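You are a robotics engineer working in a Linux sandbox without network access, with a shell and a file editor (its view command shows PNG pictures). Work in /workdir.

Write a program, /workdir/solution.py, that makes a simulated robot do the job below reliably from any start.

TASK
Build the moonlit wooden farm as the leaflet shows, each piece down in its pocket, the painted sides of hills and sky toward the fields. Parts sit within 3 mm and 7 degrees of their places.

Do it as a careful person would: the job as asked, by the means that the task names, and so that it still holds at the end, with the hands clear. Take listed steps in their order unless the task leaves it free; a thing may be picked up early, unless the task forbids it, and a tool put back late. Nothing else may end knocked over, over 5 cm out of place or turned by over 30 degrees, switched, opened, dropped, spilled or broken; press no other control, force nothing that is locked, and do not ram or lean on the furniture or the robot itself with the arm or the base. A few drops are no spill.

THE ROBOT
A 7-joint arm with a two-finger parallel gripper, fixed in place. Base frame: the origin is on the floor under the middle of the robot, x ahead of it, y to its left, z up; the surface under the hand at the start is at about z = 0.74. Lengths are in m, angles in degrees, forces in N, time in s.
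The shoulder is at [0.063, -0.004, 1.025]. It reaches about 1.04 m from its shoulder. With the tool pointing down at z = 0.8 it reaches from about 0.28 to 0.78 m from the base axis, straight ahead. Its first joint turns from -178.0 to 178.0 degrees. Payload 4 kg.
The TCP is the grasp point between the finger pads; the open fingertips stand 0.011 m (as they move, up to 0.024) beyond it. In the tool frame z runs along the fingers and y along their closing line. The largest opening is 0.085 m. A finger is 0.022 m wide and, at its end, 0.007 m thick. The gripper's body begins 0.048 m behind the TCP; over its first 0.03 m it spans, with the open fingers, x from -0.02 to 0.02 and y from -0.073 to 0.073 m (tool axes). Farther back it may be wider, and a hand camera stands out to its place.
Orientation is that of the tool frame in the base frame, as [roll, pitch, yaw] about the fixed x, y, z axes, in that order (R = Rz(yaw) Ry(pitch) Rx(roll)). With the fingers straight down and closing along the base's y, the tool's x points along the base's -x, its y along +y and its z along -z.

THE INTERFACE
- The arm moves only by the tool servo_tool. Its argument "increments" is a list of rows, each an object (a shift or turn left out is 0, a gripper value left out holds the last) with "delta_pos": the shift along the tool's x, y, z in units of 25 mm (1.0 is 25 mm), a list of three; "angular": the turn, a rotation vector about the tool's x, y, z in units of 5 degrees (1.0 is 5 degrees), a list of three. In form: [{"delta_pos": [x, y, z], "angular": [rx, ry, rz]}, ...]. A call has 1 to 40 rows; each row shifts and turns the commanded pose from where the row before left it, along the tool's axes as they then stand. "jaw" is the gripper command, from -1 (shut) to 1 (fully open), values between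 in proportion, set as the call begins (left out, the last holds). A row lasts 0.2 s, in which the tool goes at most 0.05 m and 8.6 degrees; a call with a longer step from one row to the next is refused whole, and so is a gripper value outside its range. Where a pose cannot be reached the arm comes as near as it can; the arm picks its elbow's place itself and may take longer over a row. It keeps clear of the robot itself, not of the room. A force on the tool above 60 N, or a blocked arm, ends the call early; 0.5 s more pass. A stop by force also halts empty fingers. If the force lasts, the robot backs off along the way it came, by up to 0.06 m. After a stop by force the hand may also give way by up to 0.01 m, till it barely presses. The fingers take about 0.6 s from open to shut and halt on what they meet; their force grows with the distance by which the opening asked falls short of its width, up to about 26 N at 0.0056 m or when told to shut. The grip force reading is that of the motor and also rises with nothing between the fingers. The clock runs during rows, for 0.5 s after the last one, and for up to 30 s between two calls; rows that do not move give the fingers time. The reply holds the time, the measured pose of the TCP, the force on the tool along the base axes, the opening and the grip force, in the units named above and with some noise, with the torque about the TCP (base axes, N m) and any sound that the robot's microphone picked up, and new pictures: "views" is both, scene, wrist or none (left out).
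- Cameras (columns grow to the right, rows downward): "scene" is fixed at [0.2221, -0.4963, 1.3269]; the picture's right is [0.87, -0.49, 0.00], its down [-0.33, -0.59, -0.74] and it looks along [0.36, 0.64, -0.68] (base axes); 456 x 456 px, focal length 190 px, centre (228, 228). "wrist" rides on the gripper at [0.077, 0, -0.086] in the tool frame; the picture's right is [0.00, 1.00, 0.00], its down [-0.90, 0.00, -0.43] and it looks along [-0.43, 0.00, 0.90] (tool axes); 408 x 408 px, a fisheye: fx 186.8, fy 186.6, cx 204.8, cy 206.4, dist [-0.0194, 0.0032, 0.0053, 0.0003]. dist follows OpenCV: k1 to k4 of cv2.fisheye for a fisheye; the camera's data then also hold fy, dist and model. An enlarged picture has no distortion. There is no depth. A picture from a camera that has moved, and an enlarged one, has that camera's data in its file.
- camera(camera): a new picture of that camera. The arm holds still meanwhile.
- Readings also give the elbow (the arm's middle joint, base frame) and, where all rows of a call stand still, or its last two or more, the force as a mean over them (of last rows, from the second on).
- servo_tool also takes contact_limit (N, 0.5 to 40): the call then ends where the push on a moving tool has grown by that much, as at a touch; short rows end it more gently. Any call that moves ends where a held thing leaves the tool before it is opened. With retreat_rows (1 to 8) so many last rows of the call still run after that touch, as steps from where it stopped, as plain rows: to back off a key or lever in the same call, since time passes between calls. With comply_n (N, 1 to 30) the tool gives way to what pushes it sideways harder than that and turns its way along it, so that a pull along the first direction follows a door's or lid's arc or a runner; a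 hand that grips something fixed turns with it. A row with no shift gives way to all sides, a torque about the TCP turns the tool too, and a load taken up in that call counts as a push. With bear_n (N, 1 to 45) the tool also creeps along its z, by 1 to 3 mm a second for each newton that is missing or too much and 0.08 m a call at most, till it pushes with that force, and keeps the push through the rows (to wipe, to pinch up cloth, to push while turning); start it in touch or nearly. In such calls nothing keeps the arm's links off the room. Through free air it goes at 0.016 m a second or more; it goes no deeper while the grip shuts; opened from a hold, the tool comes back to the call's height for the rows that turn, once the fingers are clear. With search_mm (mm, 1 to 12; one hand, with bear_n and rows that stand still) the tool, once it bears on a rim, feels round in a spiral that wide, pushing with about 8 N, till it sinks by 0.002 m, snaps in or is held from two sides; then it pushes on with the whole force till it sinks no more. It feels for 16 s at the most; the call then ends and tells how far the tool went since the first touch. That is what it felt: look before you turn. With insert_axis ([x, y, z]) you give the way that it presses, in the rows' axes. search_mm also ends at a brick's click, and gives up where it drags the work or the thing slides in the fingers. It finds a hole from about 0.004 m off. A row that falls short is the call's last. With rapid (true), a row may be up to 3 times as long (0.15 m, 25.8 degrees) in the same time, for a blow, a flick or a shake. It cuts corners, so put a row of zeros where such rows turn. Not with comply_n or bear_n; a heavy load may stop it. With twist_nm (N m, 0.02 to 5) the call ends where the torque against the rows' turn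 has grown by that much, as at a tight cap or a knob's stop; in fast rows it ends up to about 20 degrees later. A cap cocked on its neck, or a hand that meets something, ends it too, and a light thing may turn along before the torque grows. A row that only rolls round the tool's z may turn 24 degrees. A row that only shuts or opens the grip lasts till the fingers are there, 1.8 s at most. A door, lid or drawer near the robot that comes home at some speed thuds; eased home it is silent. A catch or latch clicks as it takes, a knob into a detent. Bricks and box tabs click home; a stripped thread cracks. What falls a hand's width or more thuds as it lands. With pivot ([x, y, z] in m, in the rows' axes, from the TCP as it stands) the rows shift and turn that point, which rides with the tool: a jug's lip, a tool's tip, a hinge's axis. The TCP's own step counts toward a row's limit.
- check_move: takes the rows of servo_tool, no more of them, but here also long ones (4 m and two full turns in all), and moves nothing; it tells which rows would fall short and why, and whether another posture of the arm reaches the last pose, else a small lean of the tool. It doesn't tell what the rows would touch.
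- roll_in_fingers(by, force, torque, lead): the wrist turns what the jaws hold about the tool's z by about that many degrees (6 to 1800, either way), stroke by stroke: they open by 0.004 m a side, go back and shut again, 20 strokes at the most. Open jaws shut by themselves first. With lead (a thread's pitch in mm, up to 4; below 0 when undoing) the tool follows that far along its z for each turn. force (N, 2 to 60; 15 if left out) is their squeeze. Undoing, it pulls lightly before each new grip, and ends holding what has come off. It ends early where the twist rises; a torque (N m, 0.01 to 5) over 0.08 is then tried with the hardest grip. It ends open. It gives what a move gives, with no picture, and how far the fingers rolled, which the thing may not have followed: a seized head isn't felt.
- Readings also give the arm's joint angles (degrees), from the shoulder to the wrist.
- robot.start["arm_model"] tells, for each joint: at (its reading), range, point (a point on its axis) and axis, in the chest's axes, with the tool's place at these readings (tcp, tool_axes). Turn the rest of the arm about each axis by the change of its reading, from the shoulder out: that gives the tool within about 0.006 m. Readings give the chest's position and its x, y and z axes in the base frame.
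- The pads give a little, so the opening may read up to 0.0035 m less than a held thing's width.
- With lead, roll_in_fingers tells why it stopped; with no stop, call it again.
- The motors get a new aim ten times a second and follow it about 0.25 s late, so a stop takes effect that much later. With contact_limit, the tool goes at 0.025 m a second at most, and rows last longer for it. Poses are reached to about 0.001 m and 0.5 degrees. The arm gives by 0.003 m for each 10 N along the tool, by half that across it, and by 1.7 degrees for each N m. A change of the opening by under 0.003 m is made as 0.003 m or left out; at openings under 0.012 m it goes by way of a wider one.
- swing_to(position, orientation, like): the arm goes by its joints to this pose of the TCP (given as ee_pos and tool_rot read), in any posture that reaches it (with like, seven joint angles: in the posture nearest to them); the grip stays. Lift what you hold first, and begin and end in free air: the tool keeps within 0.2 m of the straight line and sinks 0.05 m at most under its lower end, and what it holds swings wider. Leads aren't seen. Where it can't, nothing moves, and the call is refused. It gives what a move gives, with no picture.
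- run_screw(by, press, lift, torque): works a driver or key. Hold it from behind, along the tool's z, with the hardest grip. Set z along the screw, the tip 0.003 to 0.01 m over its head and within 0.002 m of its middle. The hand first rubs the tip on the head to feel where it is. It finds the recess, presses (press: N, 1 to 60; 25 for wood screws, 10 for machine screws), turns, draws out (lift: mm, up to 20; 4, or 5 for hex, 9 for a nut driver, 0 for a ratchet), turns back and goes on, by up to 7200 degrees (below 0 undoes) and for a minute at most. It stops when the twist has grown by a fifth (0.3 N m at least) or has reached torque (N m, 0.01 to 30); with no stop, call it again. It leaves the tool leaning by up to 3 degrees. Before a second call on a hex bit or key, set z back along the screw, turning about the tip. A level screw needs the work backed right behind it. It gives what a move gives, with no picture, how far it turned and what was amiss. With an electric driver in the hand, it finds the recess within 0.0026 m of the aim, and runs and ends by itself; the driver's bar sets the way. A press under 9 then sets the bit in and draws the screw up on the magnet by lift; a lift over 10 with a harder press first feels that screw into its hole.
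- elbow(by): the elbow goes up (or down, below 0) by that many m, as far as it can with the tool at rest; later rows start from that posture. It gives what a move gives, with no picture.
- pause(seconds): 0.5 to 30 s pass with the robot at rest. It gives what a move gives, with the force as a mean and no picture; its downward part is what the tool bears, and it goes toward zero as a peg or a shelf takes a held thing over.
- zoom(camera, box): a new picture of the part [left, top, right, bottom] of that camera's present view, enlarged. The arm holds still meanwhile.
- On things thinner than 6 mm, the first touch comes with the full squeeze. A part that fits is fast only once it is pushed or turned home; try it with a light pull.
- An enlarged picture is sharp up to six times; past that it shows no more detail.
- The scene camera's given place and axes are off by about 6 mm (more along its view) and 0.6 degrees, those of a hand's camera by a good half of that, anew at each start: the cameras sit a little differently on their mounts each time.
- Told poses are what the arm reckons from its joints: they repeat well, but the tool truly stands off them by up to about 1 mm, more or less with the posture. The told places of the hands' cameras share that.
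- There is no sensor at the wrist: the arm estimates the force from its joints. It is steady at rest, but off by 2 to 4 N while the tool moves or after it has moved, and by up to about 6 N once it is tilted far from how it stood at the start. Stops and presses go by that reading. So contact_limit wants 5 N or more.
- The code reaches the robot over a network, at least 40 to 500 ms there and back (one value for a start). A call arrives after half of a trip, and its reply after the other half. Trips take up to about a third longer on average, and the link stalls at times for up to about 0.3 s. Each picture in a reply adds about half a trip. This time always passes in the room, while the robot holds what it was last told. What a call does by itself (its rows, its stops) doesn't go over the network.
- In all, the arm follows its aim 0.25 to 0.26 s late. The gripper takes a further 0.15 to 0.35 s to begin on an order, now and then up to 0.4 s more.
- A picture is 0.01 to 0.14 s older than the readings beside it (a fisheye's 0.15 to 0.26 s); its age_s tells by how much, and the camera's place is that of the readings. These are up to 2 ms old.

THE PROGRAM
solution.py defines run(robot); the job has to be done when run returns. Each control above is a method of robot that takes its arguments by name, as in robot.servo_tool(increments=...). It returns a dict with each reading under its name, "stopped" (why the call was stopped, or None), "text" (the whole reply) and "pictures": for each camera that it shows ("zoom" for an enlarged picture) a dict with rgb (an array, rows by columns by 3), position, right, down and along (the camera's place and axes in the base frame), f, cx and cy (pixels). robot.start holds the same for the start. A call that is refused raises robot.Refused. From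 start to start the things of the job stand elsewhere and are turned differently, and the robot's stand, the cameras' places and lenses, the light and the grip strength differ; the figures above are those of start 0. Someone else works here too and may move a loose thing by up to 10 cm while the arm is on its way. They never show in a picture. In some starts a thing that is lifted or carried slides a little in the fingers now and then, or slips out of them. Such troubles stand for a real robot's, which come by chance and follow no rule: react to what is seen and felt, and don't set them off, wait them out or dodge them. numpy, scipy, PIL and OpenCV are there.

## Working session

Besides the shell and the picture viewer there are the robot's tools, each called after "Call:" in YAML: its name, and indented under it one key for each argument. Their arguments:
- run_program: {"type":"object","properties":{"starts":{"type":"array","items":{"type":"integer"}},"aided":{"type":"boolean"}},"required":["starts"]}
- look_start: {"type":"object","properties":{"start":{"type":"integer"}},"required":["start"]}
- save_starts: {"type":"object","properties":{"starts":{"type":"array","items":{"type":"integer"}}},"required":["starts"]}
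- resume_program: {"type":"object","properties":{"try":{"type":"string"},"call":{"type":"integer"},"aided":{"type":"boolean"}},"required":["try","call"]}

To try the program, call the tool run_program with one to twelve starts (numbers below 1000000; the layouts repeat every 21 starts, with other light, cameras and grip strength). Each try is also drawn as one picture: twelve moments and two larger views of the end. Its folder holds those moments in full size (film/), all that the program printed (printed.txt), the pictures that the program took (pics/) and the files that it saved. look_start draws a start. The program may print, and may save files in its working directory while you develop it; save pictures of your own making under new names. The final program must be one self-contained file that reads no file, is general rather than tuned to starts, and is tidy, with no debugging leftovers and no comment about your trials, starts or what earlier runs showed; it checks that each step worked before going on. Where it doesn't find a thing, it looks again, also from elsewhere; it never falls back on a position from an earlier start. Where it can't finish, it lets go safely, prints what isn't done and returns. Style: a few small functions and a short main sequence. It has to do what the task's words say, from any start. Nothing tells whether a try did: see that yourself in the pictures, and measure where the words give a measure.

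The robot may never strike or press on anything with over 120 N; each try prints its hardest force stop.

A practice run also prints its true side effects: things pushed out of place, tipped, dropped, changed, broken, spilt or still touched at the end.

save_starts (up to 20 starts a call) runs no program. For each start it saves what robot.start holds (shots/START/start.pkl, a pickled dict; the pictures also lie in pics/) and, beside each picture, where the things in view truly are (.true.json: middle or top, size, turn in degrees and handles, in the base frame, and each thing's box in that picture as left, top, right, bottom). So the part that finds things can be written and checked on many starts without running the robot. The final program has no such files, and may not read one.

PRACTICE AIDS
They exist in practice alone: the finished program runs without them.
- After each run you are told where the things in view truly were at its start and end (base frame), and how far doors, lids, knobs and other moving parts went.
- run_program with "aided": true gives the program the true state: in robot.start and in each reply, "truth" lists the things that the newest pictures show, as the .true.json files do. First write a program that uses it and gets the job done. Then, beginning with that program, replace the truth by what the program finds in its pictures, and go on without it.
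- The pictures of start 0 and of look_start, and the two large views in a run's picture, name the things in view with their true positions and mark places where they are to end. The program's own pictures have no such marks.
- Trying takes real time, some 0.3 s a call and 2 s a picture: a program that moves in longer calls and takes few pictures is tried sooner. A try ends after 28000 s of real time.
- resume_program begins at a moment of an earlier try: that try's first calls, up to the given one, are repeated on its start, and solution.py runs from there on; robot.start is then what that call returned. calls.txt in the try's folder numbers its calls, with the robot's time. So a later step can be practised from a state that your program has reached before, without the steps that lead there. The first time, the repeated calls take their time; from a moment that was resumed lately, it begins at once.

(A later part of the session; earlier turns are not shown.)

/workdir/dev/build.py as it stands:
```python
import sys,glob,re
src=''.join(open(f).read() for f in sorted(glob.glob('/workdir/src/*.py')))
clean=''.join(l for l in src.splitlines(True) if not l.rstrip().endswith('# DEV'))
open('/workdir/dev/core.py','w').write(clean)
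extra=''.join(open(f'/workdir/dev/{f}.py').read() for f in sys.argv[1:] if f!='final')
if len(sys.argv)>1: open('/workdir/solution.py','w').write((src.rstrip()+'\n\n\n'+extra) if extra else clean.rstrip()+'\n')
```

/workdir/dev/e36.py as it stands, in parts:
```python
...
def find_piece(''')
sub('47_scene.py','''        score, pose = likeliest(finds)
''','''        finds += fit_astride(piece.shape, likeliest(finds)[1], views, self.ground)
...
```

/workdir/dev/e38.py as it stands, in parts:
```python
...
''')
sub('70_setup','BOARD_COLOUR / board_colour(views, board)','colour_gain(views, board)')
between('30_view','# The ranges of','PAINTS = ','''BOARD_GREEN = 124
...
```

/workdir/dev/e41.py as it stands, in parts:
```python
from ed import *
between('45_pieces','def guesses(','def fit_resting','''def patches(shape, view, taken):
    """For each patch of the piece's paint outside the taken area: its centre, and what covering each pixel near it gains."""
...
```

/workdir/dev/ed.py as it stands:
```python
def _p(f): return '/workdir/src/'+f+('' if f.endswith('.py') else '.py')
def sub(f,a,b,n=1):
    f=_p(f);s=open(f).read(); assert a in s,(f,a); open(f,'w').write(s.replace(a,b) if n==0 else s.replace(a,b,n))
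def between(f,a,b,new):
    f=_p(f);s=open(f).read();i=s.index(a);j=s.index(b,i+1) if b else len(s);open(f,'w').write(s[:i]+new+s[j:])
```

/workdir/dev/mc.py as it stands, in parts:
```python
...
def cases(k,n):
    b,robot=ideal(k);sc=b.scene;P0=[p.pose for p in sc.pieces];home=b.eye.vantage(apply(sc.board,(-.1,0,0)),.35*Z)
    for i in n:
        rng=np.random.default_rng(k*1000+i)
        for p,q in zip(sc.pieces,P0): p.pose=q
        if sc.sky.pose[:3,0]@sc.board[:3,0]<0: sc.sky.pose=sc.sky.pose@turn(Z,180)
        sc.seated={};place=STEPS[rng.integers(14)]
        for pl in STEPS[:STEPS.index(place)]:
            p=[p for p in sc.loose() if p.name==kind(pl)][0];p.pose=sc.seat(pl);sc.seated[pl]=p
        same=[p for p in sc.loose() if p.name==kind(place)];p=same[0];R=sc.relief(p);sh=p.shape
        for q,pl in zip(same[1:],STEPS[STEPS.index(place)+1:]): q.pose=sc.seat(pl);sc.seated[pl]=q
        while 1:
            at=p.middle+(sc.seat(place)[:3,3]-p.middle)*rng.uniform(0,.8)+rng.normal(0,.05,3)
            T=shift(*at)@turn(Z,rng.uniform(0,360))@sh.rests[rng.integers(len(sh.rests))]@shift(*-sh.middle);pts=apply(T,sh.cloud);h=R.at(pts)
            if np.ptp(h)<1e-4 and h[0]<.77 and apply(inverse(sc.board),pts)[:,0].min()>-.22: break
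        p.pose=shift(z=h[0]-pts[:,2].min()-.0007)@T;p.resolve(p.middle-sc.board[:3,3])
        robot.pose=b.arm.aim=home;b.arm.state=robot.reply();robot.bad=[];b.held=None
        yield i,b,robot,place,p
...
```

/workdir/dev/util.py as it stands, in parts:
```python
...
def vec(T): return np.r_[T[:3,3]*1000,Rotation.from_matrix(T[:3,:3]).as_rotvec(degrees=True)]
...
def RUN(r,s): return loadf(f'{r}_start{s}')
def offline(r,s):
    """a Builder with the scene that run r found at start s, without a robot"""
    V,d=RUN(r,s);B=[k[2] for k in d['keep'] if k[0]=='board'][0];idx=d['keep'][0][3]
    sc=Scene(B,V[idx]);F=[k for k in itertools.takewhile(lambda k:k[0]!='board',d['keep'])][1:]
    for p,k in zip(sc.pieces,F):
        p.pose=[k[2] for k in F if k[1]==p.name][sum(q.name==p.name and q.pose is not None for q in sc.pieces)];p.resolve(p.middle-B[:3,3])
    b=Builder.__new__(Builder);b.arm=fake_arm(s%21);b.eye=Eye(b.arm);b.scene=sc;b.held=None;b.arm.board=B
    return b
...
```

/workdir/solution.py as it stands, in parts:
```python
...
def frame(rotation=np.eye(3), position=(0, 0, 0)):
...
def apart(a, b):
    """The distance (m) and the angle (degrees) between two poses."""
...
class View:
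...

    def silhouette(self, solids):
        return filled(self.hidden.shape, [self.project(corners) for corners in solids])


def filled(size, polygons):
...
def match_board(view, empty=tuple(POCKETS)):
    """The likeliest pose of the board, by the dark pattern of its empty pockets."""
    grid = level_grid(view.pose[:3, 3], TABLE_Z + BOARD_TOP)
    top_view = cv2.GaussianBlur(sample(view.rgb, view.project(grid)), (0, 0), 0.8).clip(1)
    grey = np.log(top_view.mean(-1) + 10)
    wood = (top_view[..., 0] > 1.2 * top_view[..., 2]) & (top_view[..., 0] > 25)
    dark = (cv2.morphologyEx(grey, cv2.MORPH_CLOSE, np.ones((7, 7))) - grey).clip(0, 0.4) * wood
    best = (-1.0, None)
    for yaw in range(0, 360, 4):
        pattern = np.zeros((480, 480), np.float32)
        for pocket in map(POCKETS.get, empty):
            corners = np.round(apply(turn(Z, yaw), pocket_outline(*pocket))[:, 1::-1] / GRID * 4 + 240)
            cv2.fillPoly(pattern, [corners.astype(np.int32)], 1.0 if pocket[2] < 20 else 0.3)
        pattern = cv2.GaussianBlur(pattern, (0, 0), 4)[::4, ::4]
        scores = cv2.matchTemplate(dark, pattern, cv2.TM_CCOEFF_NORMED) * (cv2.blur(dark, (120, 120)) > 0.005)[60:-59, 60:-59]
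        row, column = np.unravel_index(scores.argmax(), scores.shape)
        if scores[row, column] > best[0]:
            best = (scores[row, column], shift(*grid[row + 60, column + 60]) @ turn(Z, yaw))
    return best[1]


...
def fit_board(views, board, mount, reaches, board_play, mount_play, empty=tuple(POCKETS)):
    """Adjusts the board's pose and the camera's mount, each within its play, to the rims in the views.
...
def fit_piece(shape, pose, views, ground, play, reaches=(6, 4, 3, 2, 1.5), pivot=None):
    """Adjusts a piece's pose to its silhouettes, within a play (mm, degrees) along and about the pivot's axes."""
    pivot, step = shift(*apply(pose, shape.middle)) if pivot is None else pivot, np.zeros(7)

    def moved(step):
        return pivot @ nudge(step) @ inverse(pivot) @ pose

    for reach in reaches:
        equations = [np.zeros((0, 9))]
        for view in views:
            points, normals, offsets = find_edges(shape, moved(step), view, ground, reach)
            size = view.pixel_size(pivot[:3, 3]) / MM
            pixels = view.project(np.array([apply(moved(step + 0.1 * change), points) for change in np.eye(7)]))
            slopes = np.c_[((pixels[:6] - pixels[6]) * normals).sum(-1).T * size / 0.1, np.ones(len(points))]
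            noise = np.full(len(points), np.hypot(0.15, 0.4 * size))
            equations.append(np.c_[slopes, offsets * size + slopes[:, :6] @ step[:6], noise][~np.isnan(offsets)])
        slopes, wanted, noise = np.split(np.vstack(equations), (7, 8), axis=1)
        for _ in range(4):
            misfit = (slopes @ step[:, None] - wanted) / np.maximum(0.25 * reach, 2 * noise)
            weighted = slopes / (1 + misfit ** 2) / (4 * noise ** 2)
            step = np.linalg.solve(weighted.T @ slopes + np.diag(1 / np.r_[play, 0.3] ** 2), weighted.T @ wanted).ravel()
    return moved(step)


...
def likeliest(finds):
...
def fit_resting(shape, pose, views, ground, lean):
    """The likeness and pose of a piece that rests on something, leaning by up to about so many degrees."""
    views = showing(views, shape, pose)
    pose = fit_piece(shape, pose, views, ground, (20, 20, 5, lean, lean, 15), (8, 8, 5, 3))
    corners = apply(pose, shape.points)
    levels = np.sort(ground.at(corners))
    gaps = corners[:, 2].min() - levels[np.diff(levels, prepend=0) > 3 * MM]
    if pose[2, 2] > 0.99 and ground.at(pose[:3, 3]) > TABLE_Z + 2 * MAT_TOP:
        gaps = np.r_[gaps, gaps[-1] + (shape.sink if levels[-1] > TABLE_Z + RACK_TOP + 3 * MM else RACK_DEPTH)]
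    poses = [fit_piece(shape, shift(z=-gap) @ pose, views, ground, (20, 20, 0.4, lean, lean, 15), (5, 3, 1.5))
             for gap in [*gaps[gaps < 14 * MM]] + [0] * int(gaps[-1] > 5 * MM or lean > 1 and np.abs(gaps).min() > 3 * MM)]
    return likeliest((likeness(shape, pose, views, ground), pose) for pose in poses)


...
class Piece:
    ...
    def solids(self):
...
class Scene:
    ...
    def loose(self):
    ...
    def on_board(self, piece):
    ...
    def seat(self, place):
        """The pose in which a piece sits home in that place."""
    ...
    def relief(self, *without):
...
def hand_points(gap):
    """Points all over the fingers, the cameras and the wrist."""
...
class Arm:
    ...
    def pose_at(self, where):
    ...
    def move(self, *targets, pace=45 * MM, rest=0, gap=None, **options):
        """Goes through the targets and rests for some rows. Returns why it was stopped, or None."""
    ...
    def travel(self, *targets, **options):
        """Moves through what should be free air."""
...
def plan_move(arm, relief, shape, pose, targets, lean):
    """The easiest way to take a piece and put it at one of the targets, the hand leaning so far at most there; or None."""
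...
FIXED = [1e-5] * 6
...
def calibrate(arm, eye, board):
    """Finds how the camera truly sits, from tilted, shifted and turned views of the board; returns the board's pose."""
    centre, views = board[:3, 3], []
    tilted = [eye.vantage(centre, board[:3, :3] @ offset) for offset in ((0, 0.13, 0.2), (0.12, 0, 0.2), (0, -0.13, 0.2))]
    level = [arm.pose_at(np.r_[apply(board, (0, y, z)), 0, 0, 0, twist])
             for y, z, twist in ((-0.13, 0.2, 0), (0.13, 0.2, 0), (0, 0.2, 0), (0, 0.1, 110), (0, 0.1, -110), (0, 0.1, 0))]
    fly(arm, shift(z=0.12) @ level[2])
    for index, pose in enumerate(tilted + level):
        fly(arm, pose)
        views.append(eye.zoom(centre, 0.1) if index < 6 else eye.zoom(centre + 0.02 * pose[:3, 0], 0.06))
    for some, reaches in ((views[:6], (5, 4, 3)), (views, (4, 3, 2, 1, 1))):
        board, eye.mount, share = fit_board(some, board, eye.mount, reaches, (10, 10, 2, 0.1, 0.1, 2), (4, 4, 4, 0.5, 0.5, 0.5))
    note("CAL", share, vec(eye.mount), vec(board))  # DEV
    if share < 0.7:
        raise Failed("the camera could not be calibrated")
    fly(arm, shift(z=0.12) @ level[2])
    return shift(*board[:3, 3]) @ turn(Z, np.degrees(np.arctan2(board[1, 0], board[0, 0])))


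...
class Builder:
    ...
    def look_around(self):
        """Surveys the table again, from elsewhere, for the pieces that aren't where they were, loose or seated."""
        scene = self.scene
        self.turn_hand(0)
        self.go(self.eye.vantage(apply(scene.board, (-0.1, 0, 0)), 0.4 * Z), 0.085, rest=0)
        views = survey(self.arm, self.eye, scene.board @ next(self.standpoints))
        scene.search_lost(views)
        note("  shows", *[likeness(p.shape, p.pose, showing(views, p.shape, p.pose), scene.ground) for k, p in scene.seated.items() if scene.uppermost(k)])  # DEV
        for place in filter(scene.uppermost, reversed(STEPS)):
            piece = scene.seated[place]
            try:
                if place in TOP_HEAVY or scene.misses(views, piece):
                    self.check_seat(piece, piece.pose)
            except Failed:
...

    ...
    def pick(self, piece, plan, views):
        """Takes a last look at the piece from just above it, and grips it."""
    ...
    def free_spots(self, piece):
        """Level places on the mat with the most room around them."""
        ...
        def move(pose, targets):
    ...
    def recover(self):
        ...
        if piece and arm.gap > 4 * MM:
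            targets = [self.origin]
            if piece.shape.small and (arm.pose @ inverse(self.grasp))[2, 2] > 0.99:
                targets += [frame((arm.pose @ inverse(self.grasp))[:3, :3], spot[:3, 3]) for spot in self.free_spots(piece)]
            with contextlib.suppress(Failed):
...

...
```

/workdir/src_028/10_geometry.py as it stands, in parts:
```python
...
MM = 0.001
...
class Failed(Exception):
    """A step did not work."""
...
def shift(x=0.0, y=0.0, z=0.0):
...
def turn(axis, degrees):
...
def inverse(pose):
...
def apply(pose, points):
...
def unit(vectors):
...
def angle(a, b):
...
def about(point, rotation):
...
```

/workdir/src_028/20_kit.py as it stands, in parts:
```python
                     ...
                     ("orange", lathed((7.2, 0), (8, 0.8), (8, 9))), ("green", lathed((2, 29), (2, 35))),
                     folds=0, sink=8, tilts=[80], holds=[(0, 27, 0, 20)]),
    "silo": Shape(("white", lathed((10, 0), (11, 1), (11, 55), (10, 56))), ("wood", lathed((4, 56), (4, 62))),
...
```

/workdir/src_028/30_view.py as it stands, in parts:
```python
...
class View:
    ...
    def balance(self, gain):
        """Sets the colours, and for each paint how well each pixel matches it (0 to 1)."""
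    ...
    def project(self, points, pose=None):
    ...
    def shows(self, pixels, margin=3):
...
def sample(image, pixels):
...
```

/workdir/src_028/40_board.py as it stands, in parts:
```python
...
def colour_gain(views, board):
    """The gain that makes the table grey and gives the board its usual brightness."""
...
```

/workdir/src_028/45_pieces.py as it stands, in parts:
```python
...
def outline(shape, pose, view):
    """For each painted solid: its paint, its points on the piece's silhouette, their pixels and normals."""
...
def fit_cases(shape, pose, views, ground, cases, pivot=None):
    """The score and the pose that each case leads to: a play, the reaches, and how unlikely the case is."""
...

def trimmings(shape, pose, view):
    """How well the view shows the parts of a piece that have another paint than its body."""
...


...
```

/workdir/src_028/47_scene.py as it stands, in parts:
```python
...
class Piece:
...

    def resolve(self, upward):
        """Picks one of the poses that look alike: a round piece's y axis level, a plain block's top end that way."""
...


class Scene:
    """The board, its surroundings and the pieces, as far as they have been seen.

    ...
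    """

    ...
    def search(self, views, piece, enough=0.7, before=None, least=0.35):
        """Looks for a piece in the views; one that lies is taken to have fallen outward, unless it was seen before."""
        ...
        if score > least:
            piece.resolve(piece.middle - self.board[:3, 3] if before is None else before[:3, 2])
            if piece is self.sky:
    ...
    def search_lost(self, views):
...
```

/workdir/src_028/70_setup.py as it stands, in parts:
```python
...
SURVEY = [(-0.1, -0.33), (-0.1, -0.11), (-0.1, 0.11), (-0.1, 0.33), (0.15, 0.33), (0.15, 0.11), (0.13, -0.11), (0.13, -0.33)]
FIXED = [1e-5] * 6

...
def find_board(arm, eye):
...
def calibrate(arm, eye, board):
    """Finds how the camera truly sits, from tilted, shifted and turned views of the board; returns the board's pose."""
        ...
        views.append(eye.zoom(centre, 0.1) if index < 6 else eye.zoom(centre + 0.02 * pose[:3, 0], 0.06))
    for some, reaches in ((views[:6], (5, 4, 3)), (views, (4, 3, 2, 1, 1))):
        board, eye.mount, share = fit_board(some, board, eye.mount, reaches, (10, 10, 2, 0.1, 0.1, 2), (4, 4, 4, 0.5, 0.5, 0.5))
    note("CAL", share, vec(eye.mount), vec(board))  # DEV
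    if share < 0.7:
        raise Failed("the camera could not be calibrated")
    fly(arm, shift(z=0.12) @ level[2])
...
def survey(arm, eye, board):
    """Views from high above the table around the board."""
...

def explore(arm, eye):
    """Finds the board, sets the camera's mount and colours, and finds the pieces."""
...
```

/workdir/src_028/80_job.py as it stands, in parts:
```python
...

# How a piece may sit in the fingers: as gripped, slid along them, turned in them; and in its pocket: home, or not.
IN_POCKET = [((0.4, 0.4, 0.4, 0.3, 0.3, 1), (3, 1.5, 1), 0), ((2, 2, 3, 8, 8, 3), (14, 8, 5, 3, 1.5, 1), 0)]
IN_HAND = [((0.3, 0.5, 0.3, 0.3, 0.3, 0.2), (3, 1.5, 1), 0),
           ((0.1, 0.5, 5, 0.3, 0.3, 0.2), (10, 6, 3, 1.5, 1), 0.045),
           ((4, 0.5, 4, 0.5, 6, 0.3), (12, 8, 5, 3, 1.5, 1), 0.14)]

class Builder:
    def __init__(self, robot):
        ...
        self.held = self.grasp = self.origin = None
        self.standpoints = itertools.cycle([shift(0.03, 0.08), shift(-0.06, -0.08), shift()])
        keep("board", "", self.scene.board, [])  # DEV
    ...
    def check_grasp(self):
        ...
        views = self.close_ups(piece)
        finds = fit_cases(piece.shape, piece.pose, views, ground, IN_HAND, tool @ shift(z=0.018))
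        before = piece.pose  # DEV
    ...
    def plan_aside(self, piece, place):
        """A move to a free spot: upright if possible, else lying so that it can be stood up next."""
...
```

```bash
cd /workdir/dev; cat > e43.py <<'EOF'
from ed import *
sub('20_kit','folds=0, sink=8, tilts=[80], holds=[(0, 27, 0, 20)]','folds=0, sink=8, tilts=(80, 137), holds=[(0, 27, 0, 20)]')
sub('70_setup','(views, (4, 3, 2, 1, 1))','(views, (10, 7, 4, 3, 2, 1, 1))')
sub('70_setup','''    if share < 0.7:
        raise Failed("the camera''','''    if share < 0.6:
        raise Failed("the camera''')
sub('70_setup','FIXED = [1e-5] * 6','STANDPOINTS = [shift(), shift(0.03, 0.08), shift(-0.06, -0.08)]\nFIXED = [1e-5] * 6')
between('70_setup','def explore(',None,'''def read_scene(views, eye, board):
    """Sets the camera's colours by a survey, and finds the pieces in it."""
    eye.gain = colour_gain(views, board)
    for view in views:
        view.balance(eye.gain)
    scene = Scene(board, views)
    scene.search_lost(views)
    return scene


def explore(arm, eye):
    """Finds the board and what is around it; where that fails, looks again from elsewhere."""
    for standpoint in STANDPOINTS:
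        try:
            arm.board = calibrate(arm, eye, find_board(arm, eye))
            return read_scene(survey(arm, eye, arm.board @ standpoint), eye, arm.board)
        except Failed:
            if standpoint is STANDPOINTS[-1]:
                raise


''')
sub('80_job','itertools.cycle([shift(0.03, 0.08), shift(-0.06, -0.08), shift()])','itertools.cycle(STANDPOINTS[1:] + STANDPOINTS[:1])')
between('80_job','# How a piece may sit in the fingers','class Builder','''# How a piece may sit in its pocket: home, or not.
IN_POCKET = [((0.4, 0.4, 0.4, 0.3, 0.3, 1), (3, 1.5, 1), 0), ((2, 2, 3, 8, 8, 3), (14, 8, 5, 3, 1.5, 1), 0)]


def in_hand(shape):
    """How a piece may sit in the fingers: as gripped, slid along them, or turned in them; a round one also rolls."""
    roll = 0.3 if shape.folds else 3
    return [((0.3, 0.5, 0.3, roll, 0.3, 0.2), (3, 1.5, 1), 0),
            ((0.1, 0.5, 5, roll, 0.3, 0.2), (10, 6, 3, 1.5, 1), 0.045),
            ((4, 0.5, 4, roll + 0.2, 6, 0.3), (12, 8, 5, 3, 1.5, 1), 0.14)]


''')
sub('80_job','ground, IN_HAND, tool','ground, in_hand(piece.shape), tool')
sub('45_pieces','def trimmings(','''def dots(pose, views):
    """How clearly the views show the dots on top of a tile in this pose; below 0 where they show a plain face."""
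    grid = apply(pose, np.stack(np.meshgrid(range(-8, 9, 4), range(-8, 9, 4), 18), -1)[:, :, 0] * MM)
    evidence = 0
    for view in views:
        pixels = view.project(grid)
        if unit(view.pose[:3, 3] - grid[2, 2]) @ pose[:3, 2] > 0.35 and view.shows(pixels).all():
            colours = np.log(sample(view.rgb, pixels).clip(0) + 10)
            on, between = (np.median(colours[first::2, first::2], (0, 1)) for first in (0, 1))
            evidence += np.linalg.norm(on - between) - 0.3
    return evidence


def trimmings(''')
between('47_scene','    def resolve(','class Scene','''    def resolve(self, upward, views):
        """Picks one of the poses that have the same outline.

        A round piece gets a level y axis; a block has its top that way, unless a tile's dots say otherwise.
        """
        if self.shape.folds == 0 and self.pose[2, 2] < 0.999:
            self.pose = self.pose @ turn(Z, np.degrees(np.arctan2(-self.pose[2, 1], -self.pose[2, 0])))
        if self.shape.folds == 4:
            dotted = views if self.name.endswith("tile") else []
            ends = (self.pose, self.pose @ about(self.shape.middle, turn(X, 180)))
            self.pose = max(ends, key=lambda pose: pose[:3, 2] @ (2 * Z + unit(upward)) + 50 * dots(pose, dotted))


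''')
sub('47_scene','if before is None else before[:3, 2])','if before is None else before[:3, 2], views)')
EOF
python3 e43.py; sed -i 's/p.resolve(p.middle-B\[:3,3\])/p.resolve(p.middle-B[:3,3],[])/' util.py; sed -i 's/p.resolve(p.middle-sc.board\[:3,3\])/p.resolve(p.middle-sc.board[:3,3],[])/' mc.py; grep -n "resolve" dry.py; cd ..; python3 dev/build.py; cd dev; cat > t57.py <<'EOF'
from util import *
b=offline('028',119);V,d=RUN('028',119);sc=b.scene
p=[p for p in sc.pieces if p.name=='pumpkin'][0]
for idx,en in((list(range(75,83)),.7),([83,84,85],.85)):
    sc.search(V[idx],p,en);print(idx,p.score,p.tilt,vec(inverse(sc.board)@p.pose))
pl=b.plan_aside(p,'pumpkin');print(pl and (pl.cost,angle(Z,pl.target[:3,2]),vec(pl.grasp)))
p.pose=pl.target;p.resolve(Z,[]);pl=b.plan_aside(p,'pumpkin');print(pl and (pl.cost,angle(Z,pl.target[:3,2]),vec(pl.grasp)))
for tag,name,pose,idx in d['keep']:
    if tag=='held0' and idx[0] in(63,65):
        v=V[idx];tool=v[0].tool
        for s,q in fit_cases(p.shape,pose,v,sc.ground,in_hand(p.shape),tool@shift(z=.018)): print(idx,round(s,2),tool[:3,:3].T@(q-pose)[:3,3]*1000,vec(inverse(tool)@q@inverse(pose)@tool)[3:])
p=[p for p in sc.pieces if p.name=='red tile'][0];p.pose=p.pose@about(p.shape.middle,turn(X,180))
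for _ in range(2):
    pl=b.plan_aside(p,'red tile');print('tile',pl and (pl.cost,angle(Z,pl.target[:3,2]),vec(pl.grasp)));p.pose=pl.target
EOF
OMP_NUM_THREADS=1 python3 t57.py
```

```text
Traceback (most recent call last):
  File "/workdir/dev/t57.py", line 5, in <module>
    sc.search(V[idx],p,en);print(idx,p.score,p.tilt,vec(inverse(sc.board)@p.pose))
                                     ^^^^^^^
AttributeError: 'Piece' object has no attribute 'score'
```

```bash
cd /workdir/dev; grep -c "def dots" core.py; sed -i 's/p.score,/round(likeness(p.shape,p.pose,showing(V[idx],p.shape,p.pose),sc.ground),2),/' t57.py; OMP_NUM_THREADS=1 python3 t57.py
```

```text
1
[75, 76, 77, 78, 79, 80, 81, 82] 0.77 137.0003017707826 [ -22.22 -192.08    7.55   18.97  135.91   -7.47]
[83, 84, 85] 0.9 143.55456096479796 [ -21.05 -192.02    9.33   17.45  142.66   -5.74]
(np.float64(75.2238314419981), np.float64(80.0), array([-18.19,  -0.  ,  13.38, 103.24,   0.  , 147.45]))
(np.float64(100.83789338800274), np.float64(0.0), array([-12.15,   0.  ,  30.2 , 163.14,   0.  ,  76.07]))
[63] 0.78 [-1.72 -0.46 -1.34] [ 2.44 -0.15 -0.01]
[63] 0.72 [-0.06 -0.54 -4.04] [ 2.78 -0.18 -0.  ]
[63] 0.73 [-1.94 -0.46 -2.23] [ 2.44 -2.46  0.  ]
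[65] 0.84 [-0.38 -0.42 -0.28] [ 2.45 -0.18 -0.  ]
[65] 0.8 [-0.04 -0.44 -0.78] [ 2.52 -0.16 -0.  ]
[65] 0.73 [-0.34 -0.44 -0.94] [ 2.38 -2.33  0.  ]
tile (np.float64(189.1486045956376), np.float64(90.0), array([ 10.58,   0.  ,  -7.95,   0.  , -40.  ,  -0.  ]))
tile (np.float64(72.53952988317587), np.float64(34.999999999999986), array([  11.44,   -0.  ,   16.02,   -0.  , -100.  ,   -0.  ]))
```

```bash
cd /workdir; sed -i 's/tilts=(80, 137)/tilts=(80, 143)/' src/20_kit.py; cat src/10_geometry.py dev/build.py; python3 dev/build.py final; wc solution.py; awk 'length>120{n++} length>130{m++} END{print n,m}' solution.py
```

```text
"""Builds the moonlit wooden farm in the order of its leaflet, guided by the hand camera."""
import contextlib
import functools
import itertools
from collections import Counter, namedtuple

import cv2
import numpy as np
from scipy.ndimage import maximum_filter1d
from scipy.optimize import least_squares
from scipy.spatial import ConvexHull
from scipy.spatial.transform import Rotation

MM = 0.001
X, Y, Z = np.eye(3)


class Failed(Exception):
    """A step did not work."""


# ---------------------------------------------------------------- poses

def frame(rotation=np.eye(3), position=(0, 0, 0)):
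    pose = np.eye(4)
    pose[:3, :3], pose[:3, 3] = rotation, position
    return pose


def shift(x=0.0, y=0.0, z=0.0):
    return frame(position=(x, y, z))


def turn(axis, degrees):
    return frame(cv2.Rodrigues(np.radians(degrees) * np.asarray(axis, float))[0])


def nudge(step):
    """The pose for a shift (mm) and a rotation vector (degrees)."""
    return shift(*np.asarray(step[:3]) * MM) @ turn(step[3:6], 1.0)


def inverse(pose):
    return frame(pose[:3, :3].T, -pose[:3, :3].T @ pose[:3, 3])


def apply(pose, points):
    return np.asarray(points) @ pose[:3, :3].T + pose[:3, 3]


def unit(vectors):
    return vectors / np.maximum(np.linalg.norm(vectors, axis=-1, keepdims=True), 1e-12)


def angle(a, b):
    return np.degrees(np.arccos(np.clip(unit(a) @ unit(b), -1, 1)))


def apart(a, b):
    """The distance (m) and the angle (degrees) between two poses."""
    cosine = (np.trace(a[:3, :3].T @ b[:3, :3]) - 1) / 2
    return np.linalg.norm(a[:3, 3] - b[:3, 3]), np.degrees(np.arccos(np.clip(cosine, -1, 1)))


def about(point, rotation):
    return shift(*point) @ rotation @ shift(*-point)


def disc(radius):
    return cv2.getStructuringElement(cv2.MORPH_ELLIPSE, (2 * radius + 1,) * 2)


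def arch(heights):
    """The indices at which a string drawn taut over these heights bends, and those of its ends."""
    over = heights - np.linspace(heights[0], heights[-1], len(heights))
    top = over.argmax()
    if over[top] < 3 * MM:
        return [0, len(heights) - 1]
    return arch(heights[:top + 1])[:-1] + [top + index for index in arch(heights[top:])]


class Relief:
    """A map of the heights of convex solids above the table."""
    CELL, CELLS = 1.5 * MM, 1400

    def __init__(self, solids=(), below=None):
        self.heights = np.full((self.CELLS,) * 2, TABLE_Z, np.float32) if below is None else below.heights.copy()
        self.grown = {0: self.heights}
        for corners in solids:
            cells = self.cells(corners)
            mask = np.zeros(np.ptp(cells, axis=0) + 1, np.uint8)
            cv2.fillConvexPoly(mask, cv2.convexHull((cells - cells.min(0))[:, ::-1].astype(np.int32)), 1)
            cells = np.argwhere(mask) + cells.min(0)
            planes = ConvexHull(corners).equations
            planes = planes[planes[:, 2] > 0.15]
            tops = (-((cells - self.CELLS // 2) * self.CELL @ planes[:, :2].T + planes[:, 3]) / planes[:, 2]).min(1)
            self.heights[tuple(cells.T)] = np.maximum(self.heights[tuple(cells.T)], tops)

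    def cells(self, points):
        return (np.round(points[..., :2] / self.CELL).astype(int) + self.CELLS // 2).clip(0, self.CELLS - 1)

    def at(self, points, around=0):
        """The greatest height within so many cells of each point."""
        if around not in self.grown:
            self.grown[around] = cv2.dilate(self.heights, disc(around))
        return self.grown[around][tuple(np.moveaxis(self.cells(points), -1, 0))]

    def room(self, points, around):
        """How far the points are above everything within so many cells of them."""
        return (points[:, 2] - self.at(points, around)).min()

    def clearings(self, lowest, highest):
        """For each cell, how many cells away the nearest one is that lies outside these heights."""
        return cv2.distanceTransform(np.uint8((self.heights > lowest) & (self.heights < highest)), cv2.DIST_L2, 5)

    def cut(self, points):
        """The points, raised to the surface where they are below it."""
        return np.c_[points[:, :2], np.maximum(points[:, 2], self.at(points))]


import sys,glob,re
src=''.join(open(f).read() for f in sorted(glob.glob('/workdir/src/*.py')))
clean=''.join(l for l in src.splitlines(True) if not l.rstrip().endswith('# DEV'))
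open('/workdir/dev/core.py','w').write(clean)
extra=''.join(open(f'/workdir/dev/{f}.py').read() for f in sys.argv[1:] if f!='final')
if len(sys.argv)>1: open('/workdir/solution.py','w').write((src.rstrip()+'\n\n\n'+extra) if extra else clean.rstrip()+'\n')
 1628 10192 84007 solution.py
42 8
```

```bash
cd /workdir; grep -n "143" src/20_kit.py | cut -c1-100; awk 'length>120 && !/# DEV$/ {print FILENAME":"FNR":"$0}' src/*.py | sed 's/^src\///'
```

```text
90:                     folds=0, sink=8, tilts=(80, 143), holds=[(0, 27, 0, 20)]),
20_kit.py:66:    return Shape((paint, bevelled(29.8, 29.8, 18.1)), folds=4, sink=8, tilts=[90], holds=[(0, 30, 0, 14), (90, 30, 0, 14)])
20_kit.py:95:    "farmhouse roof": roof("grey", 56, [132], (0.7, 24.9)), "barn roof": roof("brown", 50, (122, 150), (10, 17.8), (0.5, 22.9)),
20_kit.py:98:    "chimney": Shape(("red", bevelled(11.8, 11.8, 28, 0.75)), folds=4, sink=15, tilts=[90], holds=[(0, 12, 0, 22), (90, 12, 0, 22)]),
20_kit.py:101:    "olive hill": panel("olive", [(55, 86), (38, 85), (-95, 83)], (-119.8, 95.8), (-55, 82.6), (-15, 82.6), (45, 93.4), (80, 92.2), (119.8, 79)),
20_kit.py:102:    "moon": Shape(("white", lathed((19.7, -3.8), (19.7, 3.8))[:, ::-1] + 116.5 * MM * Z), ("navy", block(7.8, 11.7, 0, 98)),
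20_kit.py:104:    "sky": panel("navy", [(0, 127), (-75, 123)], (-119.8, 129), (-80, 137.2), (-35, 141.4), (35, 141.4), (80, 137.2), (119.8, 129)),
40_board.py:46:        scores = cv2.matchTemplate(dark, pattern, cv2.TM_CCOEFF_NORMED) * (cv2.blur(dark, (120, 120)) > 0.005)[60:-59, 60:-59]
40_board.py:57:    table = np.median(colours[(colours.min(1) > 0.9 * wood[1]) & (colours.max(1) < np.minimum(1.3 * colours.min(1), 250))], 0)
40_board.py:107:    good = (rise.max(1) > 0.008) & (top > 0) & (top < rise.shape[1] - 1) & view.shows(pixels + span * normals) & view.shows(pixels - span * normals)
45_pieces.py:39:        peak = (strength - 0.6 * strength[rows, top, None]).clip(1e-9) * (np.abs(steps[12:-12] - steps[top + 12, None]) < 2)
45_pieces.py:40:        offsets = np.where((drop[rows, top] > 0.2) & (strength[rows, top] > 2), peak @ steps[12:-12] / peak.sum(1), np.nan)
45_pieces.py:68:            step = np.linalg.solve(weighted.T @ slopes + np.diag(1 / np.r_[play, 0.3] ** 2), weighted.T @ wanted).ravel()
45_pieces.py:132:    """For each patch of the piece's paint outside the taken area: its centre, and what covering each pixel near it gains."""
45_pieces.py:178:             for gap in [*gaps[gaps < 14 * MM]] + [0] * int(gaps[-1] > 5 * MM or lean > 1 and np.abs(gaps).min() > 3 * MM)]
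45_pieces.py:186:            score, fitted = fit_resting(shape, about(apply(pose, shape.middle), turn(axis, 15)) @ pose, views, ground, 10)
45_pieces.py:199:                score, fitted = fit_resting(shape, about(apply(pose, shape.middle), turn(Z, flip)) @ pose, views, ground, lean)
47_scene.py:101:        taken = [cv2.dilate(view.silhouette(known), np.ones((5, 5))) + 1 - view.silhouette([self.table]) for view in views]
50_arm.py:15:              (12, half, half + 14, tip - 38), (20, half, half + 31, tip - 47), (20, 0, 63.5 + 0.2 * half, -60 - 0.58 * half),
50_arm.py:94:            error = np.r_[pose[:3, 3] - reached[:3, 3], 0.3 * cv2.Rodrigues(pose[:3, :3] @ reached[:3, :3].T)[0].ravel()]
50_arm.py:114:            stops[:, :2] = base + unit(stops[:, :2] - base) * np.linalg.norm(stops[:, :2] - base, axis=1)[:, None].clip(nearest)
50_arm.py:116:            if (np.array([apart(p, q) for p, q in zip([start] + poses, poses)]) <= np.outer(speeds / ease, (pace, 8.2))).all():
50_arm.py:128:                 "angular": (Rotation.from_matrix(step[:3, :3]).as_rotvec(degrees=True) / 5).tolist()} for step in steps]
50_arm.py:156:                self.travel(about(self.aim[:3, 3], turn(np.cross(lever, miss), np.degrees(1 / (lever @ lever)))) @ self.aim)
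60_plan.py:35:    """The easiest way to take a piece and put it at one of the targets, the hand leaning so far at most there; or None."""
60_plan.py:49:            approach = apply(tool, hand_points(gap)) - np.outer((0, 0.012, 0.024), unit(tool[:3, 3] * (1, 1, 0)))[:, None]
60_plan.py:62:                turning = 0.12 * abs(last - first) + 0.04 * abs(first - arm.state["joint angles"][6]) + (first ** 4 + last ** 4) / 70 ** 4
60_plan.py:63:                leaning = 100 * (1 + pick[2, 2] + abs(pick[2, 1])) + 120 * (1 + place[2, 2]) + 0.7 * angle(-Z, place[:3, 2])
70_setup.py:3:SURVEY = [(-0.1, -0.33), (-0.1, -0.11), (-0.1, 0.11), (-0.1, 0.33), (0.15, 0.33), (0.15, 0.11), (0.13, -0.11), (0.13, -0.33)]
70_setup.py:28:    tilted = [eye.vantage(centre, board[:3, :3] @ offset) for offset in ((0, 0.13, 0.2), (0.12, 0, 0.2), (0, -0.13, 0.2))]
70_setup.py:30:             for y, z, twist in ((-0.13, 0.2, 0), (0.13, 0.2, 0), (0, 0.2, 0), (0, 0.1, 110), (0, 0.1, -110), (0, 0.1, 0))]
70_setup.py:36:        board, eye.mount, share = fit_board(some, board, eye.mount, reaches, (10, 10, 2, 0.1, 0.1, 2), (4, 4, 4, 0.5, 0.5, 0.5))
80_job.py:163:        score, piece.pose = likeliest(finds[:1] + [find for find in finds if find[1][2, 3] < piece.pose[2, 3] + 1.5 * MM])
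80_job.py:171:        view.hidden += cv2.dilate(view.silhouette([solid for piece in self.scene.pieces for solid in piece.solids()]), np.ones((5, 5)))
80_job.py:172:        pose, _, share = fit_board([view], plank, self.eye.mount, (4, 2, 1, 1), (1, 1, 1e-5, 1e-5, 1e-5, 0.1), FIXED, empty)
80_job.py:196:        asides = np.outer((0.025, -0.025, 0.017, -0.015), seat[:3, 0]) if shape.folds == 1 else np.outer((-0.045, -0.02, 0), ahead)
80_job.py:212:            base.pose = fit_piece(base.shape, base.pose, views, scene.ground, (0.5, 0.5, 0.05, 0.3, 0.3, 1), (3, 2, 1, 1))
80_job.py:279:        arm.move(arm.aim @ inverse(self.grasp) @ about(corner, turn(axis, -2.5)) @ self.grasp, pace=1.5 * MM, contact_limit=10)
80_job.py:299:        """Lets the piece come to rest between the fingers, opens them as wide as there is room for, and draws them up."""
80_job.py:376:        return plan_move(self.arm, self.scene.relief(piece), piece.shape, piece.pose, targets, 20 if piece.shape.small else 55)
80_job.py:399:        return scene.sky in scene.loose() and scene.sky.pose is not None and (scene.on_board(scene.sky) or scene.sky.tilt > 4)
80_job.py:440:        piece = min(plans, key=lambda piece: (not scene.on_board(piece), plans[piece].cost if plans[piece] else 1000 + piece.tilt))
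80_job.py:453:                targets += [frame((arm.pose @ inverse(self.grasp))[:3, :3], spot[:3, 3]) for spot in self.free_spots(piece)]
```

```bash
cd /workdir; cp -r src src_e43; cd dev; cat > e44.py <<'EOF'
from ed import *
def br(f,a,b,n):
    "break the line between a and b, indenting by n"
    sub(f,a+' '+b,a+'\n'+' '*n+b)
br('20_kit','folds=4, sink=8, tilts=[90],','holds=[(0, 30',17)
br('20_kit','(0.7, 24.9)),','"barn roof"',4)
br('20_kit','28, 0.75)),','folds=4',21)
br('20_kit','(-95, 83)],','(-119.8, 95.8)',24)
br('20_kit','116.5 * MM * Z),','("navy"',18)
br('20_kit','(-75, 123)],','(-119.8, 129)',17)
sub('40_board','''    best = (-1.0, None)
    for yaw''','''    patterned = (cv2.blur(dark, (120, 120)) > 0.005)[60:-59, 60:-59]
    best = (-1.0, None)
    for yaw''')
sub('40_board','NORMED) * (cv2.blur(dark, (120, 120)) > 0.005)[60:-59, 60:-59]','NORMED) * patterned')
sub('40_board','''    table = np.median(colours[(colours.min(1) > 0.9 * wood[1]) & (colours.max(1) < np.minimum(1.3 * colours.min(1), 250))], 0)''',
'''    greyish = (colours.min(1) > 0.9 * wood[1]) & (colours.max(1) < np.minimum(1.3 * colours.min(1), 250))
    table = np.median(colours[greyish], 0)''')
sub('40_board','rise.shape[1] - 1) & view.shows(pixels + span','rise.shape[1] - 1)\n    good &= view.shows(pixels + span')
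sub('45_pieces','''        peak = (strength - 0.6 * strength[rows, top, None]).clip(1e-9) * (np.abs(steps[12:-12] - steps[top + 12, None]) < 2)
        offsets = np.where((drop[rows, top] > 0.2) & (strength[rows, top] > 2), peak @ steps[12:-12] / peak.sum(1), np.nan)
''','''        near = np.abs(steps[12:-12] - steps[top + 12, None]) < 2
        peak = (strength - 0.6 * strength[rows, top, None]).clip(1e-9) * near
        distinct = (drop[rows, top] > 0.2) & (strength[rows, top] > 2)
        offsets = np.where(distinct, peak @ steps[12:-12] / peak.sum(1), np.nan)
''')
sub('45_pieces','''            step = np.linalg.solve(weighted.T @ slopes + np.diag(1 / np.r_[play, 0.3] ** 2), weighted.T @ wanted).ravel()''',
'''            step = np.linalg.solve(weighted.T @ slopes + stiffness, weighted.T @ wanted).ravel()''')
sub('45_pieces','''else pivot, np.zeros(7)
''','''else pivot, np.zeros(7)
    stiffness = np.diag(1 / np.r_[play, 0.3] ** 2)
''')
sub('45_pieces',"""For each patch of the piece's paint outside the taken area: its centre, and what covering each pixel near it gains.""","""The patches of the piece's paint outside the taken area, with what covering each pixel near them gains.""")
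sub('45_pieces','''    poses = [fit_piece(shape, shift(z=-gap) @ pose, views, ground, (20, 20, 0.4, lean, lean, 15), (5, 3, 1.5))
             for gap in [*gaps[gaps < 14 * MM]] + [0] * int(gaps[-1] > 5 * MM or lean > 1 and np.abs(gaps).min() > 3 * MM)]''',
'''    propped = gaps[-1] > 5 * MM or lean > 1 and np.abs(gaps).min() > 3 * MM
    poses = [fit_piece(shape, shift(z=-gap) @ pose, views, ground, (20, 20, 0.4, lean, lean, 15), (5, 3, 1.5))
             for gap in [*gaps[gaps < 14 * MM]] + [0] * int(propped)]''')
sub('45_pieces','''            score, fitted = fit_resting(shape, about(apply(pose, shape.middle), turn(axis, 15)) @ pose, views, ground, 10)''',
'''            leaning = about(apply(pose, shape.middle), turn(axis, 15)) @ pose
            score, fitted = fit_resting(shape, leaning, views, ground, 10)''')
sub('45_pieces','''                score, fitted = fit_resting(shape, about(apply(pose, shape.middle), turn(Z, flip)) @ pose, views, ground, lean)''',
'''                flipped = about(apply(pose, shape.middle), turn(Z, flip)) @ pose
                score, fitted = fit_resting(shape, flipped, views, ground, lean)''')
sub('47_scene','cv2.dilate(view.silhouette(known), np.ones((5, 5))) + 1','view.silhouette(known, margin=2) + 1')
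sub('30_view','''    def silhouette(self, solids):
        return filled(self.hidden.shape, [self.project(corners) for corners in solids])''','''    def silhouette(self, solids, margin=0):
        mask = filled(self.hidden.shape, [self.project(corners) for corners in solids])
        return cv2.dilate(mask, np.ones((2 * margin + 1,) * 2)) if margin else mask''')
sub('80_job','cv2.dilate(view.silhouette([solid for piece in self.scene.pieces for solid in piece.solids()]), np.ones((5, 5)))','view.silhouette([solid for piece in self.scene.pieces for solid in piece.solids()], margin=2)')
sub('50_arm','tip - 47), (20, 0, 63.5 + 0.2 * half, -60 - 0.58 * half),\n              (20','tip - 47),\n              (20, 0, 63.5 + 0.2 * half, -60 - 0.58 * half), (20')
sub('50_arm','''            error = np.r_[pose[:3, 3] - reached[:3, 3], 0.3 * cv2.Rodrigues(pose[:3, :3] @ reached[:3, :3].T)[0].ravel()]''',
'''            rotation = cv2.Rodrigues(pose[:3, :3] @ reached[:3, :3].T)[0].ravel()
            error = np.r_[pose[:3, 3] - reached[:3, 3], 0.3 * rotation]''')
sub('50_arm','''            stops[:, :2] = base + unit(stops[:, :2] - base) * np.linalg.norm(stops[:, :2] - base, axis=1)[:, None].clip(nearest)''',
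'''            outward = stops[:, :2] - base
            stops[:, :2] = base + unit(outward) * np.linalg.norm(outward, axis=1)[:, None].clip(nearest)''')
sub('50_arm','''            if (np.array([apart(p, q) for p, q in zip([start] + poses, poses)]) <= np.outer(speeds / ease, (pace, 8.2))).all():''',
'''            steps = np.array([apart(p, q) for p, q in zip([start] + poses, poses)])
            if (steps <= np.outer(speeds / ease, (pace, 8.2))).all():''')
br('50_arm','/ 5).tolist()}','for step in steps]',16)
sub('50_arm','''                self.travel(about(self.aim[:3, 3], turn(np.cross(lever, miss), np.degrees(1 / (lever @ lever)))) @ self.aim)''',
'''                tilt = turn(np.cross(lever, miss), np.degrees(1 / (lever @ lever)))
                self.travel(about(self.aim[:3, 3], tilt) @ self.aim)''')
sub('60_plan','The easiest way to take a piece and put it at one of the targets, the hand leaning so far at most there; or None.','The easiest way to take a piece to one of the targets, the hand leaning so far at most there; or None.')
sub('60_plan','''            approach = apply(tool, hand_points(gap)) - np.outer((0, 0.012, 0.024), unit(tool[:3, 3] * (1, 1, 0)))[:, None]''',
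'''            short = np.outer((0, 0.012, 0.024), unit(tool[:3, 3] * (1, 1, 0)))
            approach = apply(tool, hand_points(gap)) - short[:, None]''')
sub('60_plan','''[6]) + (first ** 4 + last ** 4) / 70 ** 4
                leaning = 100 * (1 + pick[2, 2] + abs(pick[2, 1])) + 120 * (1 + place[2, 2]) + 0.7 * angle(-Z, place[:3, 2])
                ways.append((turning + leaning, variants, target))''','''[6])
                twisted = (first ** 4 + last ** 4) / 70 ** 4
                picking = 100 * (1 + pick[2, 2] + abs(pick[2, 1]))
                placing = 120 * (1 + place[2, 2]) + 0.7 * angle(-Z, place[:3, 2])
                ways.append((turning + twisted + picking + placing, variants, target))''')
br('70_setup','(-0.1, 0.33),','(0.15, 0.33)',10)
br('70_setup','board[:3, :3] @ offset)','for offset',14)
sub('70_setup','''    level = [arm.pose_at(np.r_[apply(board, (0, y, z)), 0, 0, 0, twist])
             for y, z, twist in ((-0.13, 0.2, 0), (0.13, 0.2, 0), (0, 0.2, 0), (0, 0.1, 110), (0, 0.1, -110), (0, 0.1, 0))]''',
'''    stations = (-0.13, 0.2, 0), (0.13, 0.2, 0), (0, 0.2, 0), (0, 0.1, 110), (0, 0.1, -110), (0, 0.1, 0)
    level = [arm.pose_at(np.r_[apply(board, (0, y, z)), 0, 0, 0, twist]) for y, z, twist in stations]''')
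br('70_setup','eye.mount, reaches,','(10, 10, 2, 0.1',44)
sub('80_job','''        score, piece.pose = likeliest(finds[:1] + [find for find in finds if find[1][2, 3] < piece.pose[2, 3] + 1.5 * MM])''',
'''        not_risen = [find for find in finds if find[1][2, 3] < piece.pose[2, 3] + 1.5 * MM]
        score, piece.pose = likeliest(finds[:1] + not_risen)''')
sub('80_job','''        pose, _, share = fit_board([view], plank, self.eye.mount, (4, 2, 1, 1), (1, 1, 1e-5, 1e-5, 1e-5, 0.1), FIXED, empty)''',
'''        pose, _, share = fit_board([view], plank, self.eye.mount, (4, 2, 1, 1), SLIDING, FIXED, empty)''')
sub('70_setup','FIXED = [1e-5] * 6','FIXED, SLIDING = [1e-5] * 6, (1, 1, 1e-5, 1e-5, 1e-5, 0.1)')
sub('80_job','''        asides = np.outer((0.025, -0.025, 0.017, -0.015), seat[:3, 0]) if shape.folds == 1 else np.outer((-0.045, -0.02, 0), ahead)''',
'''        if shape.folds == 1:
            asides = np.outer((0.025, -0.025, 0.017, -0.015), seat[:3, 0])
        else:
            asides = np.outer((-0.045, -0.02, 0), ahead)''')
sub('80_job','''            base.pose = fit_piece(base.shape, base.pose, views, scene.ground, (0.5, 0.5, 0.05, 0.3, 0.3, 1), (3, 2, 1, 1))''',
'''            play = (0.5, 0.5, 0.05, 0.3, 0.3, 1)
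            base.pose = fit_piece(base.shape, base.pose, views, scene.ground, play, (3, 2, 1, 1))''')
sub('80_job','''        arm.move(arm.aim @ inverse(self.grasp) @ about(corner, turn(axis, -2.5)) @ self.grasp, pace=1.5 * MM, contact_limit=10)''',
'''        level = arm.aim @ inverse(self.grasp) @ about(corner, turn(axis, -2.5))
        arm.move(level @ self.grasp, pace=1.5 * MM, contact_limit=10)''')
sub('80_job','Lets the piece come to rest between the fingers, opens them as wide as there is room for, and draws them up.','Lets the piece settle between the fingers, opens them as wide as there is room for, and draws them up.')
sub('80_job','''        return plan_move(self.arm, self.scene.relief(piece), piece.shape, piece.pose, targets, 20 if piece.shape.small else 55)''',
'''        lean = 20 if piece.shape.small else 55
        return plan_move(self.arm, self.scene.relief(piece), piece.shape, piece.pose, targets, lean)''')
sub('80_job','''        scene = self.scene
        return scene.sky in scene.loose() and scene.sky.pose is not None and (scene.on_board(scene.sky) or scene.sky.tilt > 4)''',
'''        scene, sky = self.scene, self.scene.sky
        return sky in scene.loose() and sky.pose is not None and (scene.on_board(sky) or sky.tilt > 4)''')
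sub('80_job','''        piece = min(plans, key=lambda piece: (not scene.on_board(piece), plans[piece].cost if plans[piece] else 1000 + piece.tilt))''',
'''        costs = {piece: plan.cost if plan else 1000 + piece.tilt for piece, plan in plans.items()}
        piece = min(plans, key=lambda piece: (not scene.on_board(piece), costs[piece]))''')
sub('80_job','''            targets = [self.origin]
            if piece.shape.small and (arm.pose @ inverse(self.grasp))[2, 2] > 0.99:
                targets += [frame((arm.pose @ inverse(self.grasp))[:3, :3], spot[:3, 3]) for spot in self.free_spots(piece)]''',
'''            targets, attitude = [self.origin], (arm.pose @ inverse(self.grasp))[:3, :3]
            if piece.shape.small and attitude[2, 2] > 0.99:
                targets += [frame(attitude, spot[:3, 3]) for spot in self.free_spots(piece)]''')
EOF
python3 e44.py && cd .. && python3 dev/build.py final && awk 'length>120' solution.py; cd /workdir/dev; (OMP_NUM_THREADS=1 timeout 500 python3 dry.py 0 1 > /tmp/o0 2>&1 & OMP_NUM_THREADS=1 python3 t57.py; wait); tail -5 /tmp/o0 | cut -c1-300
```

```text
[75, 76, 77, 78, 79, 80, 81, 82] 0.83 142.99994298711886 [ -21.17 -192.78    9.24   16.91  142.15   -5.66]
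[83, 84, 85] 0.89 143.00019125703784 [ -21.17 -191.97    9.21   17.66  142.08   -5.91]
(np.float64(74.71055355486772), np.float64(80.0), array([-18.19,  -0.  ,  13.38, 103.24,   0.  , 147.45]))
(np.float64(100.83789338800274), np.float64(0.0), array([-12.15,   0.  ,  30.2 , 163.14,   0.  ,  76.07]))
[63] 0.78 [-1.72 -0.46 -1.34] [ 2.44 -0.15 -0.01]
[63] 0.72 [-0.06 -0.54 -4.04] [ 2.78 -0.18 -0.  ]
[63] 0.73 [-1.94 -0.46 -2.23] [ 2.44 -2.46  0.  ]
[65] 0.84 [-0.38 -0.42 -0.28] [ 2.45 -0.18 -0.  ]
[65] 0.8 [-0.04 -0.44 -0.78] [ 2.52 -0.16 -0.  ]
[65] 0.73 [-0.34 -0.44 -0.94] [ 2.38 -2.33  0.  ]
tile (np.float64(189.1486045956376), np.float64(90.0), array([ 10.58,   0.  ,  -7.95,   0.  , -40.  ,  -0.  ]))
tile (np.float64(72.53952988317586), np.float64(34.999999999999986), array([  11.44,   -0.  ,   16.02,   -0.  , -100.  ,   -0.  ]))
0 rows 3053 38s {'farmhouse roof': 2, 'barn roof': 2, 'chimney': 3} missing []
1 rows 3534 90s {'green tile': 2, 'red tile': 2, 'silo': 3, 'middle tree': 2, 'right tree': 3} missing [] ('sky', ['insert', 'release'], 4) ('sky', ['check_seat', 'look_at'], 2) ('sky', ['pk', 'pick'], 3) ('sky', ['pk', 'pick'], 2)
```

```bash
cd /workdir; python3 dev/build.py hook && python3 -c "import ast;ast.parse(open('solution.py').read())"; ls runs | tail -2
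```

```text
028_start126
028_start127
```

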